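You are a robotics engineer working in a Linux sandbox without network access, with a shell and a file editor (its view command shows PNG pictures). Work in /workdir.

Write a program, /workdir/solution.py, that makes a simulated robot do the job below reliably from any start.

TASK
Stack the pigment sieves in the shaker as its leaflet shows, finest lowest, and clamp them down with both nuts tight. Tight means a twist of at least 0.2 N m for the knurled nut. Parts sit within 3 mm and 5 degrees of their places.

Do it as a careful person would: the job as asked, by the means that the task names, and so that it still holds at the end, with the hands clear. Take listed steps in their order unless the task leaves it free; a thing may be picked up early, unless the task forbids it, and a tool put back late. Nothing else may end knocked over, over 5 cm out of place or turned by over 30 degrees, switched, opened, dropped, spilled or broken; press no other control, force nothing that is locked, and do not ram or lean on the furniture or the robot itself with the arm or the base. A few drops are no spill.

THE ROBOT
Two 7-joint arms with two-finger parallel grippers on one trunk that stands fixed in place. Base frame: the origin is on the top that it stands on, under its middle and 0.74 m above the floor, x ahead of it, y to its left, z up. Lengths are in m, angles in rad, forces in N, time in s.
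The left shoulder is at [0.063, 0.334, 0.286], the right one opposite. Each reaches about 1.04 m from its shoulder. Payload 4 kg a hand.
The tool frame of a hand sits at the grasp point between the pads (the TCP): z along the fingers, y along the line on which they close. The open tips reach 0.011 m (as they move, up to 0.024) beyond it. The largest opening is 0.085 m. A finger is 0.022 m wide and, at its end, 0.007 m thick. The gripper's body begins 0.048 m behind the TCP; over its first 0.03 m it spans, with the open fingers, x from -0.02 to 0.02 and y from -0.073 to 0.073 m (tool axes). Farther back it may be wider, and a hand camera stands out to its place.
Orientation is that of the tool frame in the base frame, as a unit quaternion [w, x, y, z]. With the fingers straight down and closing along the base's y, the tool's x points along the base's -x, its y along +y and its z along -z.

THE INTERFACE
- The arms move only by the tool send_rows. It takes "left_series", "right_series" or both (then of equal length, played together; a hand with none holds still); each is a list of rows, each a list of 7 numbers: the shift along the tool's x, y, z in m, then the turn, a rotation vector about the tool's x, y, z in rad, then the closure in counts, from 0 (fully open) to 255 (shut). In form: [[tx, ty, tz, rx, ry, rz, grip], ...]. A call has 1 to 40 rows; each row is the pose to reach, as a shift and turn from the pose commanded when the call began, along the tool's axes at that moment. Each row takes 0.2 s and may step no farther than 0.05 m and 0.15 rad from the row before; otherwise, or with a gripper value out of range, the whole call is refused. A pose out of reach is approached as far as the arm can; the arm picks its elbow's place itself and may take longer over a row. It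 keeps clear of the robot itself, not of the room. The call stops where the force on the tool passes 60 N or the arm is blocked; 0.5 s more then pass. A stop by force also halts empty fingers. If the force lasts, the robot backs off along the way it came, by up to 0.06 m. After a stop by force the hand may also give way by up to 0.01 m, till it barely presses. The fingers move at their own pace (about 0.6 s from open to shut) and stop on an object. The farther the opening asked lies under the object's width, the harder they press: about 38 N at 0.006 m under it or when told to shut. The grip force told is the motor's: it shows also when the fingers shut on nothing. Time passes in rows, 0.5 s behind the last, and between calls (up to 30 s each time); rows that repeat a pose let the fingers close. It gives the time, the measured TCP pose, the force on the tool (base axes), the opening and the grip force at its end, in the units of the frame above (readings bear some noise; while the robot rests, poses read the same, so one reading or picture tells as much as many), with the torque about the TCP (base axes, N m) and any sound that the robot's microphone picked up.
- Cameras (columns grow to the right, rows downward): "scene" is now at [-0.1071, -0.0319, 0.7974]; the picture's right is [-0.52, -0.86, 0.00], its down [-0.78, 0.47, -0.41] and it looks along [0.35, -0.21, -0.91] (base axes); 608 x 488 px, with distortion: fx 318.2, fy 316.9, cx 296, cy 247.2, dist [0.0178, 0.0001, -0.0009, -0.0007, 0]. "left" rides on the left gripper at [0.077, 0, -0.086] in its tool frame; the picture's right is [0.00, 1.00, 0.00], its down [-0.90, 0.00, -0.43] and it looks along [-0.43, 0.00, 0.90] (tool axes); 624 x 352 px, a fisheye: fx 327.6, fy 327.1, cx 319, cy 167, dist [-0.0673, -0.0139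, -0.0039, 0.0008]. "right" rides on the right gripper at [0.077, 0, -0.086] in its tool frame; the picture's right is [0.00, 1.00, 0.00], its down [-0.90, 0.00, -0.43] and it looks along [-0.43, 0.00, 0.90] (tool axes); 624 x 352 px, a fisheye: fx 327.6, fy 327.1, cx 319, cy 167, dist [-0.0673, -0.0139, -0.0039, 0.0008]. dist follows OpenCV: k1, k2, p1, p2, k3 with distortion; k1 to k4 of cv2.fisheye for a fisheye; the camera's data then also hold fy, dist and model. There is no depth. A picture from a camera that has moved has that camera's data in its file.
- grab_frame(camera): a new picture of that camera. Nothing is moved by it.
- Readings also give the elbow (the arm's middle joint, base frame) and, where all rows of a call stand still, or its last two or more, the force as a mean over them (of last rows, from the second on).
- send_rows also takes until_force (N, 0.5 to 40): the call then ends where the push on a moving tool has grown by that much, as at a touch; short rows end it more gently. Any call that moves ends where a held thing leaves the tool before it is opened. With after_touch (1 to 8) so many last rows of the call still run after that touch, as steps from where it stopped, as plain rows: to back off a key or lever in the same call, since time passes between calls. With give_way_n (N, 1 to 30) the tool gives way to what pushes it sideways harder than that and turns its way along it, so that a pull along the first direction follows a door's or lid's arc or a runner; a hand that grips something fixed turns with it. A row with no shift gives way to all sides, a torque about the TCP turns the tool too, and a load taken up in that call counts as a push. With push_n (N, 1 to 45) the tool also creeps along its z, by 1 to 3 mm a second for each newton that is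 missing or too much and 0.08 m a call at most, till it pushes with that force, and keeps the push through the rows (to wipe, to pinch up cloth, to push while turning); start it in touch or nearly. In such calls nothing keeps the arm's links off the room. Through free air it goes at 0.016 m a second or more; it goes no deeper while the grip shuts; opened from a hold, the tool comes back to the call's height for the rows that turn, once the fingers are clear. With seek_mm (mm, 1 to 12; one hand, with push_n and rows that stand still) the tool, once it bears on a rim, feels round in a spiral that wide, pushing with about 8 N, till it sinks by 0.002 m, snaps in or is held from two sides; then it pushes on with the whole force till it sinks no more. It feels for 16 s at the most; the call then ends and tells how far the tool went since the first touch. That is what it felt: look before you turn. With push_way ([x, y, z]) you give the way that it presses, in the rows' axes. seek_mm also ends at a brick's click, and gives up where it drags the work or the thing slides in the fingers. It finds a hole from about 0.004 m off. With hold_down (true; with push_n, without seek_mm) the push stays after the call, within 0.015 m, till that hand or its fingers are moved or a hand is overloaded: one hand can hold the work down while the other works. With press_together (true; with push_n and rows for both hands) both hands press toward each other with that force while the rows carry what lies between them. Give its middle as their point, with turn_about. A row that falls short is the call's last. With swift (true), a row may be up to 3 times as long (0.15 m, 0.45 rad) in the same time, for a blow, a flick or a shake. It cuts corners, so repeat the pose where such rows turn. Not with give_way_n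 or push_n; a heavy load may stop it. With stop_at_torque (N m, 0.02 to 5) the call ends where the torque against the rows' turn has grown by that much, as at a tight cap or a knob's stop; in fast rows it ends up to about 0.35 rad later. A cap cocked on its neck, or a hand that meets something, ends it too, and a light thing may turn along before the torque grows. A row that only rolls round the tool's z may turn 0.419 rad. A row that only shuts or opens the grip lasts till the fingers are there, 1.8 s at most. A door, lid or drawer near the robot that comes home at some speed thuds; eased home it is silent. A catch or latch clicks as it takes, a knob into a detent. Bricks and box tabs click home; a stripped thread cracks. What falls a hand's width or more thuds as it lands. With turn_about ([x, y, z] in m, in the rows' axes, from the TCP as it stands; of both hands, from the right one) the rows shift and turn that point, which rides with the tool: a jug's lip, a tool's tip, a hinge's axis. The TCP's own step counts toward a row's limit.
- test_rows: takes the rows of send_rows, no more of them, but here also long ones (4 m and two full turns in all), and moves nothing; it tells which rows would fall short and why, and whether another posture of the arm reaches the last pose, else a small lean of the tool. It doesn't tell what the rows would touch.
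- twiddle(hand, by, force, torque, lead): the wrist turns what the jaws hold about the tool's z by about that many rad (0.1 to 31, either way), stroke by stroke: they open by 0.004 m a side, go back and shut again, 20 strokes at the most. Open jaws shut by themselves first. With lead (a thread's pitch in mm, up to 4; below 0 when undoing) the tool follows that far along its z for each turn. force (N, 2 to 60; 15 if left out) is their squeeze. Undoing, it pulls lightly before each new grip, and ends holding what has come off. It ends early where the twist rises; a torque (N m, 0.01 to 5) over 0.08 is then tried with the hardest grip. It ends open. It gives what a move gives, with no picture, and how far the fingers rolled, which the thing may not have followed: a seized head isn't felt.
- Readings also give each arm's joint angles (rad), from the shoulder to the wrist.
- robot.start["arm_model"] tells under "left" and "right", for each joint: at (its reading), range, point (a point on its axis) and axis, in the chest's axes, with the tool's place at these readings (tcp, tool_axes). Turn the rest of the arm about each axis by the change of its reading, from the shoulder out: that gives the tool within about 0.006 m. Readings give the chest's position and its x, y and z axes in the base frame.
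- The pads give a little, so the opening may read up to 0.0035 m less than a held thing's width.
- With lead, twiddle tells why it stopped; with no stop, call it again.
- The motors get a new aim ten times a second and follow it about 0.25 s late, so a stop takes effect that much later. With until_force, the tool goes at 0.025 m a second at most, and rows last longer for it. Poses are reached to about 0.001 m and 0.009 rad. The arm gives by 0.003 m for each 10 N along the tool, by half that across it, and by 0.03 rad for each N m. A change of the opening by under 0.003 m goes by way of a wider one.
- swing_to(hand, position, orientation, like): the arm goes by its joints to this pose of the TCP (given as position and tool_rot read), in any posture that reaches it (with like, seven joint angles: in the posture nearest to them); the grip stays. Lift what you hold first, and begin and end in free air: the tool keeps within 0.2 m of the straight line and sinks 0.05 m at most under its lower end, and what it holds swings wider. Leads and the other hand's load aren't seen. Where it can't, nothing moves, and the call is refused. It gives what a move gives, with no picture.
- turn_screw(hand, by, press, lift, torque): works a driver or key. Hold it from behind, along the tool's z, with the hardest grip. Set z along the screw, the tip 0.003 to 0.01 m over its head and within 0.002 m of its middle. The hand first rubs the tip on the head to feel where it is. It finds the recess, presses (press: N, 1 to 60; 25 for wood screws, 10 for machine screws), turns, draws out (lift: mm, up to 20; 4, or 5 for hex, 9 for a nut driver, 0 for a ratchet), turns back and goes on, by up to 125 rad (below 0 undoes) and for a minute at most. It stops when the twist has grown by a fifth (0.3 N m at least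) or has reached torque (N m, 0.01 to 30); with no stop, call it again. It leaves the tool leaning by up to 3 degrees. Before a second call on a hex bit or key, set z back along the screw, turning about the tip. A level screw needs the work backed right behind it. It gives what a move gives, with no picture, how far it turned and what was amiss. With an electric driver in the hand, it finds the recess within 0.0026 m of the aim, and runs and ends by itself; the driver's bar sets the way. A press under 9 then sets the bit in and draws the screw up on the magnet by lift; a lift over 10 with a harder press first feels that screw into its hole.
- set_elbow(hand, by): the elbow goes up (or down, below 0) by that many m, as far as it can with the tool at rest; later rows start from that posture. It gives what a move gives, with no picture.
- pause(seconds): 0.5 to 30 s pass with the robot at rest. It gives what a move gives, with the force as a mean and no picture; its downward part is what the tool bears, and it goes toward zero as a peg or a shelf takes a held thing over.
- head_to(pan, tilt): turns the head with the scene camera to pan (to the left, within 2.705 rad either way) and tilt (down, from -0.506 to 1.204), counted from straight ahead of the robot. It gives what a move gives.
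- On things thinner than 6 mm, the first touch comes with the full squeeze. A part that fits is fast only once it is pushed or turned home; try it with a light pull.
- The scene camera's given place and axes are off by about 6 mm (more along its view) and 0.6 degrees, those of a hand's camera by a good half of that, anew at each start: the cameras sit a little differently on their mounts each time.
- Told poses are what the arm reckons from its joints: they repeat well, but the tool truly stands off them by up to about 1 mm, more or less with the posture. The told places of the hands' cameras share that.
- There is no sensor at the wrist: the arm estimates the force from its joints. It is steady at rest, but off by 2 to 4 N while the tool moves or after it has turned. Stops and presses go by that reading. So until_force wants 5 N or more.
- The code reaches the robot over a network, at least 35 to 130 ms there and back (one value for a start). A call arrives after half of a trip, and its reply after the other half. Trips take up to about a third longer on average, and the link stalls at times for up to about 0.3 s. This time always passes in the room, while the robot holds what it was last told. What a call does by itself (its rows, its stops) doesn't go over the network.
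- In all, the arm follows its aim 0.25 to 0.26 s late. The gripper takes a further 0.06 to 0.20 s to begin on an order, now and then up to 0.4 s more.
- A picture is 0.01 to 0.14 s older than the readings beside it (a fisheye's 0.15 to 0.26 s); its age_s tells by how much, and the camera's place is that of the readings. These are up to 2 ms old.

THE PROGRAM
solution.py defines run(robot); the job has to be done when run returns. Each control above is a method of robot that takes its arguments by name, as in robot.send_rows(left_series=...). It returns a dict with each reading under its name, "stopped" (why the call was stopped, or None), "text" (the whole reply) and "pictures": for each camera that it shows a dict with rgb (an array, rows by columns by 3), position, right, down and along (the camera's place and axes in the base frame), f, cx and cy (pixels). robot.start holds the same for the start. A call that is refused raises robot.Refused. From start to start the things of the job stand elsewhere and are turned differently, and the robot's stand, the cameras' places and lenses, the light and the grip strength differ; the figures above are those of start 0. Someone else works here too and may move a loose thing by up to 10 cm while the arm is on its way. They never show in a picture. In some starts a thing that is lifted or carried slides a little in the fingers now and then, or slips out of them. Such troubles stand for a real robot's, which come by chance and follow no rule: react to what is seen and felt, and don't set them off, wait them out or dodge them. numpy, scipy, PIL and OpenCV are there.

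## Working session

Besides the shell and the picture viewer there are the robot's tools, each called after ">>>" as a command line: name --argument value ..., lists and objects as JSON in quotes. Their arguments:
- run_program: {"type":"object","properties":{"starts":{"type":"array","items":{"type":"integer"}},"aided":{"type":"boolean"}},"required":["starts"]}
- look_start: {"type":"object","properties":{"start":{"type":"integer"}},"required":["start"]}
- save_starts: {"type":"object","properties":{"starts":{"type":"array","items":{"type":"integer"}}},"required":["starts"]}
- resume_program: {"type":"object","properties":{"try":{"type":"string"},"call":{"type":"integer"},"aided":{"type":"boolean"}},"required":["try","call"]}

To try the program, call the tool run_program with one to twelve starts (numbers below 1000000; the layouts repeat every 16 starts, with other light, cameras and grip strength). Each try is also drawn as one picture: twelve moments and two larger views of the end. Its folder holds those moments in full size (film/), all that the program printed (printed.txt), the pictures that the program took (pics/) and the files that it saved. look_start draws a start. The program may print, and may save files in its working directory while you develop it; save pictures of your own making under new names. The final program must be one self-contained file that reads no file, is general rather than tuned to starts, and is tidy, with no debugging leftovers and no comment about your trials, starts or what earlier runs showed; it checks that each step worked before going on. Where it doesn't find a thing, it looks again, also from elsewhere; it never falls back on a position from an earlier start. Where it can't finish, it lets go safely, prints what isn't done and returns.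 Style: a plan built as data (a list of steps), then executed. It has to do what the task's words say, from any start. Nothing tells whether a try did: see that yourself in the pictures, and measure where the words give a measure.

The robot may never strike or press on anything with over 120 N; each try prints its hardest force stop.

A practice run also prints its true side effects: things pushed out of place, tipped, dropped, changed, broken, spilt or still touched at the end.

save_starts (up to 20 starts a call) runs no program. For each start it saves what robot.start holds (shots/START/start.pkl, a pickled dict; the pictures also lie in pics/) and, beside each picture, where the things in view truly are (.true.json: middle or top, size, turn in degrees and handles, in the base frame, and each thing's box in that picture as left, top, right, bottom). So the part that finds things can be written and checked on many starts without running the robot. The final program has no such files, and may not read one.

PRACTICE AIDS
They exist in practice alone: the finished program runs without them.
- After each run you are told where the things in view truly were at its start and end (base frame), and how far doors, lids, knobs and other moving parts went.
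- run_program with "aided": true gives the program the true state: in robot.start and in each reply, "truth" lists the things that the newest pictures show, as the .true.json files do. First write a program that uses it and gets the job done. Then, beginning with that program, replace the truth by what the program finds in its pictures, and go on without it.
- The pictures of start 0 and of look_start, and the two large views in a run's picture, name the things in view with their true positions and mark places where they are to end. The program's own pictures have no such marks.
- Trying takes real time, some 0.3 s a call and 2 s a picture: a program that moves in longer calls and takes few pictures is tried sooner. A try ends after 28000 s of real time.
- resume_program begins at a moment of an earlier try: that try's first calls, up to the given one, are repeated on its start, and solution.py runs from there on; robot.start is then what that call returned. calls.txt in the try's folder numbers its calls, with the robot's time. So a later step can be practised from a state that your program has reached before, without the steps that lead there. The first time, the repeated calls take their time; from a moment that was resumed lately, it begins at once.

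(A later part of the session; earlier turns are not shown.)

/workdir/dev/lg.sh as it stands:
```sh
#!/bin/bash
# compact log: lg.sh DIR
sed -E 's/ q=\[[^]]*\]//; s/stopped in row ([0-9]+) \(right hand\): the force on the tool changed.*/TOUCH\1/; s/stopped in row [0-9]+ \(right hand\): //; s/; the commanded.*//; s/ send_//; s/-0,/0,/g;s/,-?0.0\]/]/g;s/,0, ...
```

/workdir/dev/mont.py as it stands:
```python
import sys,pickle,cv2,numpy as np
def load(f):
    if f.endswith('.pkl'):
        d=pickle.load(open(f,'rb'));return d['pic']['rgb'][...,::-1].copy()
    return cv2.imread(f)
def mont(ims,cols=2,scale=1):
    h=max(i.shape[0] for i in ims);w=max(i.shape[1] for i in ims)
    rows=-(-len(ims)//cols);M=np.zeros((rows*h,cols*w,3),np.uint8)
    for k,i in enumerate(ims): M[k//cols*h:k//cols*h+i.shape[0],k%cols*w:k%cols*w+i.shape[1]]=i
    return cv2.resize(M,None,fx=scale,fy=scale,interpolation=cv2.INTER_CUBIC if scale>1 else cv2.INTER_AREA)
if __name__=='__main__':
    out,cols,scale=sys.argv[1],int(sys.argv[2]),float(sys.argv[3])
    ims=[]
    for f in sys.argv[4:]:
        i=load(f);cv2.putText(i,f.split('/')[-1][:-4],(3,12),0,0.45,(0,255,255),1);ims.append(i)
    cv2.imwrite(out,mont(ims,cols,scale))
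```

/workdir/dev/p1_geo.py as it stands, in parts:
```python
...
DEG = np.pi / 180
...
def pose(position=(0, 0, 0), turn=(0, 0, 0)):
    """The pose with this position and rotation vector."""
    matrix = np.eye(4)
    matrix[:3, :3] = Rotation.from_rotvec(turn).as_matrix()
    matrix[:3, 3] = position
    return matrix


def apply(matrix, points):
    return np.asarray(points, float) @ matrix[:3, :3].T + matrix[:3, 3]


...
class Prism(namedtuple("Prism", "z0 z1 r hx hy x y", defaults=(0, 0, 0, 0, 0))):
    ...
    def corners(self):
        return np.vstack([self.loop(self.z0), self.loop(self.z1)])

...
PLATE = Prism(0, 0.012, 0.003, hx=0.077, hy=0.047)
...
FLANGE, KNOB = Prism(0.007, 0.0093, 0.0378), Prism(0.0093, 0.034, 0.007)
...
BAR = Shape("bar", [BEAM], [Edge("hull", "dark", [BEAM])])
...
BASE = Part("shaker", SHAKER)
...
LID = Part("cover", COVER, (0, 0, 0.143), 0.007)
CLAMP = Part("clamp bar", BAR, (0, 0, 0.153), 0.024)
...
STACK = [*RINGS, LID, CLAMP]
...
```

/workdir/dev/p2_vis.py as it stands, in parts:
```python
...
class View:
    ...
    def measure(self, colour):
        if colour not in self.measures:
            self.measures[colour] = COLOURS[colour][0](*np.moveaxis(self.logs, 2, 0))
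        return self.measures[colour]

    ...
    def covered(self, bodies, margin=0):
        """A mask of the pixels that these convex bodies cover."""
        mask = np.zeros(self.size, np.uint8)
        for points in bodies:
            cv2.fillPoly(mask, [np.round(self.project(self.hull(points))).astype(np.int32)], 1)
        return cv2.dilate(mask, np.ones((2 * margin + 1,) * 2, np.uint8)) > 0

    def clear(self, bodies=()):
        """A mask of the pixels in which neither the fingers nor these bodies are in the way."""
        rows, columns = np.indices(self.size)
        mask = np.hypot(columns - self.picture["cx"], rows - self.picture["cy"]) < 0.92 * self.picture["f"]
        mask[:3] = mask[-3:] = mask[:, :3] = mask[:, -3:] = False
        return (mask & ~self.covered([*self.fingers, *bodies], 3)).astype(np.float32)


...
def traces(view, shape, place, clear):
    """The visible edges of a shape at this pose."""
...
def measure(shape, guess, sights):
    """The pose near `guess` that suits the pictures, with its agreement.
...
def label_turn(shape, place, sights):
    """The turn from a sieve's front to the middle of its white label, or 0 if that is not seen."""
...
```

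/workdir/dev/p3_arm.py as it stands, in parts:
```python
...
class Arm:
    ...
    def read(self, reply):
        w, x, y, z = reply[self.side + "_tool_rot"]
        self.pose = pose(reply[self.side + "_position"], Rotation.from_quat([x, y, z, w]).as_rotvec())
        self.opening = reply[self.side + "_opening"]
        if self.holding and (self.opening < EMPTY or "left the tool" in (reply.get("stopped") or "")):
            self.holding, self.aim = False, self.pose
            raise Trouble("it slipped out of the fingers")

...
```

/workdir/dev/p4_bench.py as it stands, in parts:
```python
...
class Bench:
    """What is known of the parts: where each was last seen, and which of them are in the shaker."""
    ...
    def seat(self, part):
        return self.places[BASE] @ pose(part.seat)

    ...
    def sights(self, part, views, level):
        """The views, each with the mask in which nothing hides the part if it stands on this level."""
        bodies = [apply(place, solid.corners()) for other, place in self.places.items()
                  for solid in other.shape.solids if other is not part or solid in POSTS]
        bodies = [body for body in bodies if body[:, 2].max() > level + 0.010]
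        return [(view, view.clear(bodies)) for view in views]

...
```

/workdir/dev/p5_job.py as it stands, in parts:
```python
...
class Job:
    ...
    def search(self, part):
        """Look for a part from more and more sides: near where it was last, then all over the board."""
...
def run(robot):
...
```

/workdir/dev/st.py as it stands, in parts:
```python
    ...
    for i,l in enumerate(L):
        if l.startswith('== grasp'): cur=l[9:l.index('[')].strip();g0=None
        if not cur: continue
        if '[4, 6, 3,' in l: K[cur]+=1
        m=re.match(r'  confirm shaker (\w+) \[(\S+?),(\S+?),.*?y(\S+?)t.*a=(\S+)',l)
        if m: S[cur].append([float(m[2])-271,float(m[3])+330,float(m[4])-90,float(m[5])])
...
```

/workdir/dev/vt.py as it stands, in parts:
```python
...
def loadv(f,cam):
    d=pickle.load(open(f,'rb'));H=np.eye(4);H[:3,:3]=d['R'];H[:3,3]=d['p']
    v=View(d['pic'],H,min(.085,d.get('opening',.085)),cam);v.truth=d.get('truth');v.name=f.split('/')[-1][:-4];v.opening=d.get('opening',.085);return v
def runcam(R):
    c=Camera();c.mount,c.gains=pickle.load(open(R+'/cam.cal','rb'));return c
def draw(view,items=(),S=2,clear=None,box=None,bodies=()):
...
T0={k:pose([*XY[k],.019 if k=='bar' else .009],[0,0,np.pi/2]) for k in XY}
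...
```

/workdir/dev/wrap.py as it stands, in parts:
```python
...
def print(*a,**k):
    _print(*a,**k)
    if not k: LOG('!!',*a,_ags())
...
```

View /workdir/v/leaf.png

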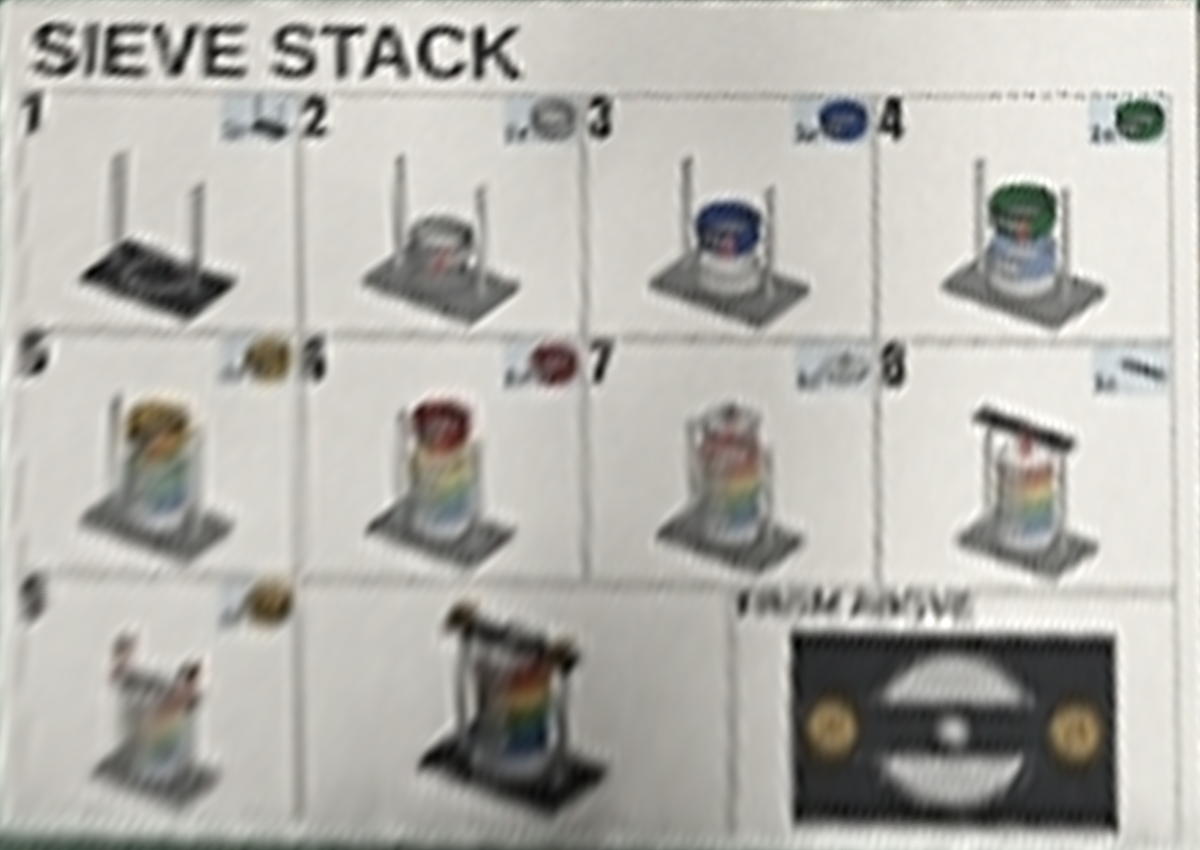

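```bash
cd /workdir/dev && cat > ins.py <<'EOF'
import sys,re,subprocess,numpy as np,collections
# TCP at the end of each insertion move, relative to the true nominal; and the true end place of the part
R=collections.defaultdict(list)
for d in sys.argv[1:]:
    L=subprocess.run(['./lg.sh',d.rstrip('/').split('/')[-1]],capture_output=True,text=True).stdout.splitlines();cur=None
    for i,l in enumerate(L):
        if l.startswith('== grasp'): cur=l[9:l.index('[')].strip()
        if cur and l.startswith('  confirm shaker') and L[i-1].startswith('  grip'):
            b=[float(x) for x in re.search(r'\[(\S+?),(\S+?),',l).groups()]
            m=re.search(r'p=\[(\S+?),(\S+?),(\S+?)\]',L[i+3])
            if m: R[cur].append([b[0]-271,b[1]+330,float(m[1]),float(m[2])+330,float(m[3])])
np.set_printoptions(precision=1,suppress=True,linewidth=200)
for k,v in R.items():
    v=np.array(v);print(k);print(' x',v[:,2]-(306.7 if 'sieve' in k or 'pan' in k else 271));print(' y',v[:,3]);print(' z',v[:,4])
EOF
python3 ins.py ../runs/015_*
```

```text
catch pan
 x [-0.4  0.4  0.2  0.9  0.4  1.  -0.4  0.5 -0.7  0.1 -0.1 -0.4]
 y [-0.3 -0.4 -0.5 -0.1 -0.4 -0.3 -0.7 -0.1 -0.8  0.  -1.2 -0.2]
 z [57.9 58.5 58.4 61.8 58.2 57.7 58.6 57.9 58.5 58.2 57.8 57.8]
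125 um sieve
 x [-0.3  0.3  0.3  1.2  0.7  1.2 -0.2 -0.2 -1.  -0.4 -0.4  0.1]
 y [-0.3 -0.5  0.4  0.1  0.2  0.5  0.3 -0.1  0.9 -0.1  0.2  0.4]
 z [84.2 84.2 84.6 92.6 84.1 84.  84.1 84.6 84.3 84.3 84.6 90.3]
250 um sieve
 x [ 0.4  0.   1.2  1.2  0.9  1.5 -0.2 -0.7 -0.8  0.   0.2  0.3]
 y [ 0.   0.3  2.9 -0.8 -0.6 -0.2  0.3 -0.3 -0.3 -0.2 -0.2  0.1]
 z [115.3 108.8 111.6 122.8 109.7 109.7 110.  109.8 110.1 109.8 109.9 109.7]
500 um sieve
 x [ 0.1  1.8  0.3  1.3  0.6  1.9  0.3  0.5 -0.2 -0.1 -0.4  0.3]
 y [-0.2 -0.5  0.1  0.4  0.1  0.2  0.3  0.   1.1 -0.3  0.2  0. ]
 z [139.4 135.9 136.4 144.4 136.3 136.2 137.2 135.9 135.8 136.4 136.6 138.9]
1000 um sieve
 x [ 0.1  1.3 -0.8  1.1  1.3  0.9  0.7  1.   0.7  0.3  0.5  0.  -0.7  0.1]
 y [ 0.3 -0.1  0.1 -0.7 -0.3 -0.2 -0.4  0.3  0.3  0.4 -0.1 -0.7  0.2 -0.5]
 z [168.5 161.8 162.5 169.9 176.5 170.1 162.8 161.6 162.4 161.5 161.9 162.1 162.2 162. ]
cover
 x [-0.1  0.9  0.6  0.4  1.   0.5 -0.4  0.3 -0.7 -0.2 -0.7  0.6]
 y [-0.1  0.1  0.3 -0.2 -0.3 -0.2 -0.1  0.   0.6 -0.4  0.5 -0.3]
 z [187.8 188.  188.1 190.7 188.6 189.6 187.9 188.  187.8 191.8 188.9 189.2]
clamp bar
 x [ 0.3  0.8  0.2  0.1  1.3  0.9 -0.5  0.3 -1.  -0.1  0.3  0.3  0.2]
 y [-0.3  0.2 -0.3 -0.1 -0.3  0.8  0.4 -0.2  1.2 -0.4  2.  -0.6 -0.9]
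 z [186.8 186.1 186.2 186.3 186.3 186.5 186.2 186.1 187.9 186.3 186.3 188.9 189.4]
first nut
 x [ 0.  -0.3  0.  -0.4  0.4  0.5 -0.3 -0.8 -1.   0.  -1.  -0.1]
 y [-60.3 -60.4 -60.3 -60.6 -60.6 -59.9 -60.1 -60.2 -59.9 -60.2 -60.  -60. ]
 z [204.4 203.9 203.3 204.3 203.5 203.5 204.5 204.2 204.5 203.3 203.  204. ]
second nut
 x [ 0.3  0.2  0.1  0.9  0.5 -0.1 -0.1 -1.2 -0.1 -0.3 -0.2]
 y [59.8 59.7 59.8 60.1 60.3 60.3 59.9 60.3 59.9 60.5 59.9]
 z [204.6 204.6 204.1 204.3 203.7 203.4 203.9 203.1 204.  203.4 203.7]
```

```bash
cd /workdir/dev && for d in ../runs/015_*; do echo -n "$(basename $d): "; ./lg.sh $(basename $d) | awk '/^== grasp/{g=1} /PIC/{if($0~/sieve/)p=$0} /front .*sieve/{ if(g) {printf "\n   %s <- %s", $0, substr(p,1,70)} else {match($0,/y[-0-9.]+t/); printf "%s ", substr($0,RSTART+1,RLENGTH-2)} }'; echo; done
```

```text
015_start1: 111.0 77.0 103.0 69.0 
015_start19: 111.9 76.9 103.9 67.9 
     front 250 um sieve [239.0,-114.3,6.9]y79.9t2.1 <- #79 PIC sieve[238,-115,26]y80t0
015_start2: 112.0 77.0 103.0 69.0 
     front 250 um sieve [188.0,-184.9,9.0]y78.0t0.0 <- #69 PIC sieve[188,-185,26]y78t0
015_start25: 111.0 78.0 103.0 69.0 
     front 500 um sieve [239.3,-476.7,9.0]y90.0t0.0 <- #122 PIC sieve[240,-476,26]y104t0
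     front 1000 um sieve [268.3,-329.2,125.0]y89.9t0.0 <- #171 PIC sieve[268,-329,116]y100t0 sieve[268,-329,142]y90t0
     front 1000 um sieve [269.5,-333.6,125.0]y89.8t0.0 <- #203 PIC pan[270,-331,38]y90t0 sieve[270,-331,64]y95t0 sieve[269,-332,
015_start27: 111.9 76.9 102.9 69.9 
015_start3: 110.9 77.9 102.9 68.9 
     front 125 um sieve [337.8,-569.0,9.0]y90.0t0.0 <- #57 PIC sieve[337,-569,26]y111t0
015_start39: 111.9 77.9 103.0 68.9 
     front 250 um sieve [199.8,-146.0,9.0]y75.0t0.0 <- #79 PIC sieve[200,-146,26]y75t0
015_start42: 110.8 76.8 102.8 68.8 
015_start43: 111.9 76.9 102.9 68.9 
     front 250 um sieve [206.7,-118.4,9.0]y75.0t0.0 <- #79 PIC sieve[207,-118,26]y75t0
015_start49: 110.9 77.9 102.9 68.9 
015_start5: 112.0 77.0 103.0 69.0 
015_start6: 112.1 78.1 103.1 69.1 
     front 1000 um sieve [342.4,-94.0,9.0]y90.1t0.0 <- #121 PIC sieve[342,-94,26]y68t0
```

```bash
cd /workdir/dev && ./lg.sh 015_start3 | sed -n '/^#50 /,/^#63 /p' | cut -c1-150; ./lg.sh 015_start6 | sed -n '/^#116 /,/^#127 /p' | cut -c1-150; cat > t17.py <<'EOF'
exec(open('vt.py').read())
ims=[]
for R,ns,k,xy in (('015_start3',(57,61),'blue',(.3378,-.569)),('015_start6',(121,125),'red',(.3424,-.094))):
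    R='../runs/'+R;cam=runcam(R)
    for n in ns:
        v=loadv(f'{R}/{n:03d}.pkl',cam);T=pose([*xy,.009],[0,0,np.pi/2]);ims.append(draw(v,[(SH[k],T)],S=1));print(label_turn(SH[k],T,[(v,v.clear())])/DEG)
cv2.imwrite('../v/a.png',mont(ims,2))
EOF
python3 t17.py
```

```text
#50 t=113.4 [5, 6] p=[355.5,-562.6,46.2] F=[-0.1,0.8,0.3] op=29.9  
#51 t=114.6 [1] p=[355.7,-562.6,46.5] F=[-0.3,0.5,-0.1] op=4.4  
#52 t=115.9 [4] p=[355.7,-562.8,104.5] F=[1.3,0.3,-1.3] op=0.0  
!! Could not fit the 125 um sieve: it slipped out of the fingers. 
#53 t=116.8 [1] p=[355.5,-562.8,104.0] F=[1.4,0.1,-0.8] op=0.0  the held thing left the tool
#54 t=120.6 [16] p=[303.2,-621.3,225.0] F=[0.0,1.9,-0.5] op=0.0  
#55 t=122.1 [1] p=[302.6,-621.8,225.2] F=[-0.2,0.8,-1.1] op=85.2  
#56 t=123.3 pause [0.6] p=[302.6,-621.8,225.2] F=[-0.4,0.3,-1.2] op=85.2  
#57 PIC sieve[337,-569,26]y111t0
#58 t=129.7 [29] p=[366.6,-552.5,225.4] F=[-0.3,-0.6,-0.6] op=85.2  
#59 t=130.4 [1] p=[366.5,-552.5,225.4] F=[-0.5,-0.7,-0.3] op=85.2  
#60 t=131.7 pause [0.6] p=[366.5,-552.5,225.5] F=[-0.2,-0.2,-0.1] op=85.2  
#61 PIC
  find 125 um sieve [337.8,-569.0,9.0]y-1.4t0.0 [0.85, 0.98]
  front 125 um sieve [337.8,-569.0,9.0]y90.0t0.0
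#62 t=132.8 [1] p=[366.5,-552.5,225.5] F=[0.0,-0.1,-0.2] op=85.2  
== grasp 125 um sieve [0.0,0.0]y0.0t0.0 [0.0,-35.7,37.0]y180.0t180.0
#63 t=134.1 [1] p=[366.5,-552.5,225.4] F=[0.5,0.1,-0.4] op=30.4  
#116 t=225.8 [4] p=[369.4,-102.6,104.8] F=[-0.7,-0.2,-2.8] op=0.0  
!! Could not fit the 1000 um sieve: it slipped out of the fingers. 
#117 t=226.5 [1] p=[369.4,-102.4,104.3] F=[-1.1,-0.6,-1.9] op=0.0  the held thing left the tool
#118 t=232.3 [26] p=[380.1,-113.8,225.3] F=[-0.8,0.1,-2.0] op=0.0  
#119 t=233.7 [1] p=[380.1,-113.8,225.1] F=[-1.3,1.0,-1.6] op=85.3  
#120 t=234.9 pause [0.6] p=[380.1,-113.8,225.1] F=[-0.9,1.2,-1.7] op=85.3  
#121 PIC sieve[342,-94,26]y68t0
#122 t=241.4 [29] p=[317.3,-42.1,225.0] F=[-1.4,0.2] op=85.3  
#123 t=242.2 [1] p=[317.3,-42.2,225.1] F=[-1.0,0.3,-0.2] op=85.3  
#124 t=243.4 pause [0.6] p=[317.3,-42.2,225.1] F=[-1.2,0.6,0.1] op=85.3  
#125 PIC
  find 1000 um sieve [342.4,-94.0,9.0]y0.4t0.0 [0.9]
  front 1000 um sieve [342.4,-94.0,9.0]y90.1t0.0
#126 t=244.5 [1] p=[317.3,-42.2,225.1] F=[-1.7,0.8,0.6] op=85.3  
== grasp 1000 um sieve [0.0,0.0]y0.0t0.0 [0.0,-35.7,37.0]y-0.0t180.0
#127 t=246.1 [1] p=[317.3,-42.2,225.0] F=[-1.9,0.7,1.1] op=30.7  
0.0
0.0
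0.0
0.0
```

View /workdir/v/a.png

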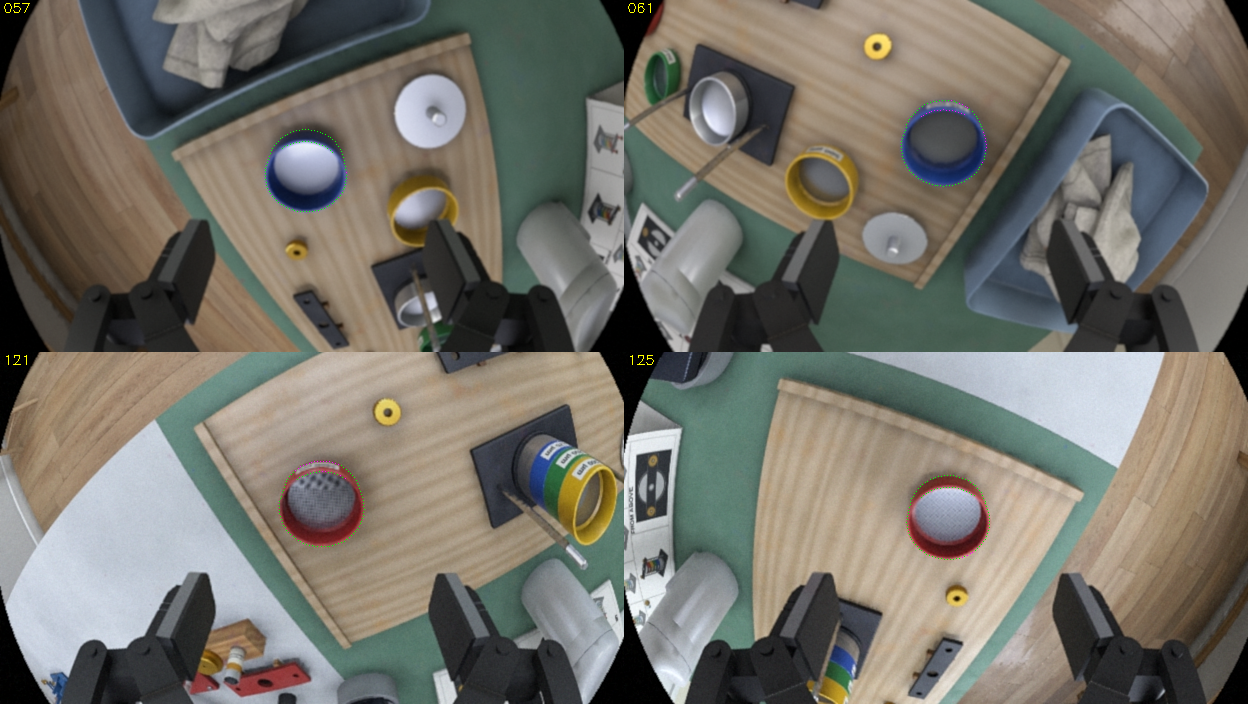

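```bash
cd /workdir/dev && cat > t18.py <<'EOF'
exec(open('vt.py').read())
import re
ims=[]
for R in sorted(glob.glob('../runs/015_*')):
    L=open(R+'/log.txt').read().splitlines();cam=runcam(R)
    i0=[i for i,l in enumerate(L) if l.startswith('== grasp first nut')][0]
    ns=[int(l.split()[0][1:]) for i,l in enumerate(L[:i0]) if 'PIC' in l and re.search(r'bar\[2[67]\d,-3\d\d,(1[5-9]\d|2\d\d)\]',l)]
    out=[]
    for n in ns:
        v=loadv(f'{R}/{n:03d}.pkl',cam);b=Bench();b.places={BASE:T0['base']}
        for p in STACK: b.places[p]=b.seat(p)
        t=[t for t in v.truth if 'bar' in t['name']][0]
        T=pose(np.array(t['centre'])-[0,0,.004],[0,0,np.pi/2]);b.places[CLAMP]=T
        s=b.sights(CLAMP,[v],T[2,3]);a0=measure(BAR,T,s)[0]
        c=s[0][1].copy();c[v.covered([apply(b.places[BASE],PLATE.corners())],2)&~v.covered([apply(b.places[LID],FLANGE.corners())])]=0
        a1,P=measure(BAR,T,[(v,c)])
        out.append(f"{n}: z{T[2,3]*1e3:.0f} {a0:.2f}->{a1:.2f} sh{traces(v,BAR,T,c)[0].share:.2f} d{np.round((P-T)[:3,3]*1e3,1)}")
        if R[-7:] in('_start6','_start1'): ims.append(draw(v,[(BAR,P,c)],S=1))
    print(R[-7:],*out,sep=' | ')
cv2.imwrite('../v/a.png',mont(ims[:4],2))
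EOF
python3 t18.py
```

```text
_start1 | 183: z206 0.58->0.97 sh0.52 d[-0.3  1.1  0. ] | 190: z162 0.73->1.00 sh0.67 d[0.1 0.5 0. ]
start19 | 186: z207 0.91->1.00 sh0.51 d[-0.2  0.2  0. ] | 193: z162 0.70->1.00 sh0.66 d[0.  0.2 0. ]
_start2 | 177: z208 0.67->1.00 sh0.51 d[0.3 0.7 0. ] | 184: z162 0.73->1.00 sh0.65 d[0.6 0.1 0. ]
start25 | 270: z208 0.76->1.00 sh0.51 d[-0.3  0.4  0. ] | 277: z162 0.73->1.00 sh0.66 d[ 0.1 -0.5  0. ]
start27 | 164: z208 0.81->1.00 sh0.51 d[ 0.8 -0.   0. ] | 171: z162 0.87->1.00 sh0.66 d[ 0.2 -0.3  0. ]
_start3 | 205: z207 0.70->1.00 sh0.53 d[1.2 0.5 0. ] | 212: z162 0.75->1.00 sh0.67 d[1.2 0.7 0. ]
start39 | 187: z208 0.93->1.00 sh0.51 d[-0.2  0.5  0. ] | 194: z162 0.73->1.00 sh0.68 d[ 0.5 -0.3  0. ]
start42 | 186: z207 0.73->0.97 sh0.51 d[-0.  1.  0.] | 193: z162 0.73->1.00 sh0.66 d[-0.7 -0.   0. ]
start43 | 208: z206 0.92->1.00 sh0.52 d[-0.2 -0.9  0. ] | 215: z162 0.73->1.00 sh0.69 d[-0.  -0.5  0. ]
start49 | 183: z207 0.69->1.00 sh0.51 d[0.1 1.1 0. ] | 190: z162 0.72->1.00 sh0.66 d[-0.2 -0.3  0. ]
_start5 | 164: z208 0.89->1.00 sh0.51 d[ 0.  -0.4  0. ] | 171: z162 0.82->0.99 sh0.66 d[-0.   0.6  0. ]
_start6 | 183: z206 0.79->1.00 sh0.52 d[ 0.1 -0.   0. ] | 190: z162 0.73->1.00 sh0.66 d[ 0.4 -0.2  0. ] | 210: z196 0.88->0.84 sh0.62 d[-0.1 -1.4  0. ] | 214: z209 0.94->1.00 sh0.52 d[ 0.4  2.5 -2. ] | 221: z162 0.69->1.00 sh0.67 d[-0.1 -0.2  0. ]
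```

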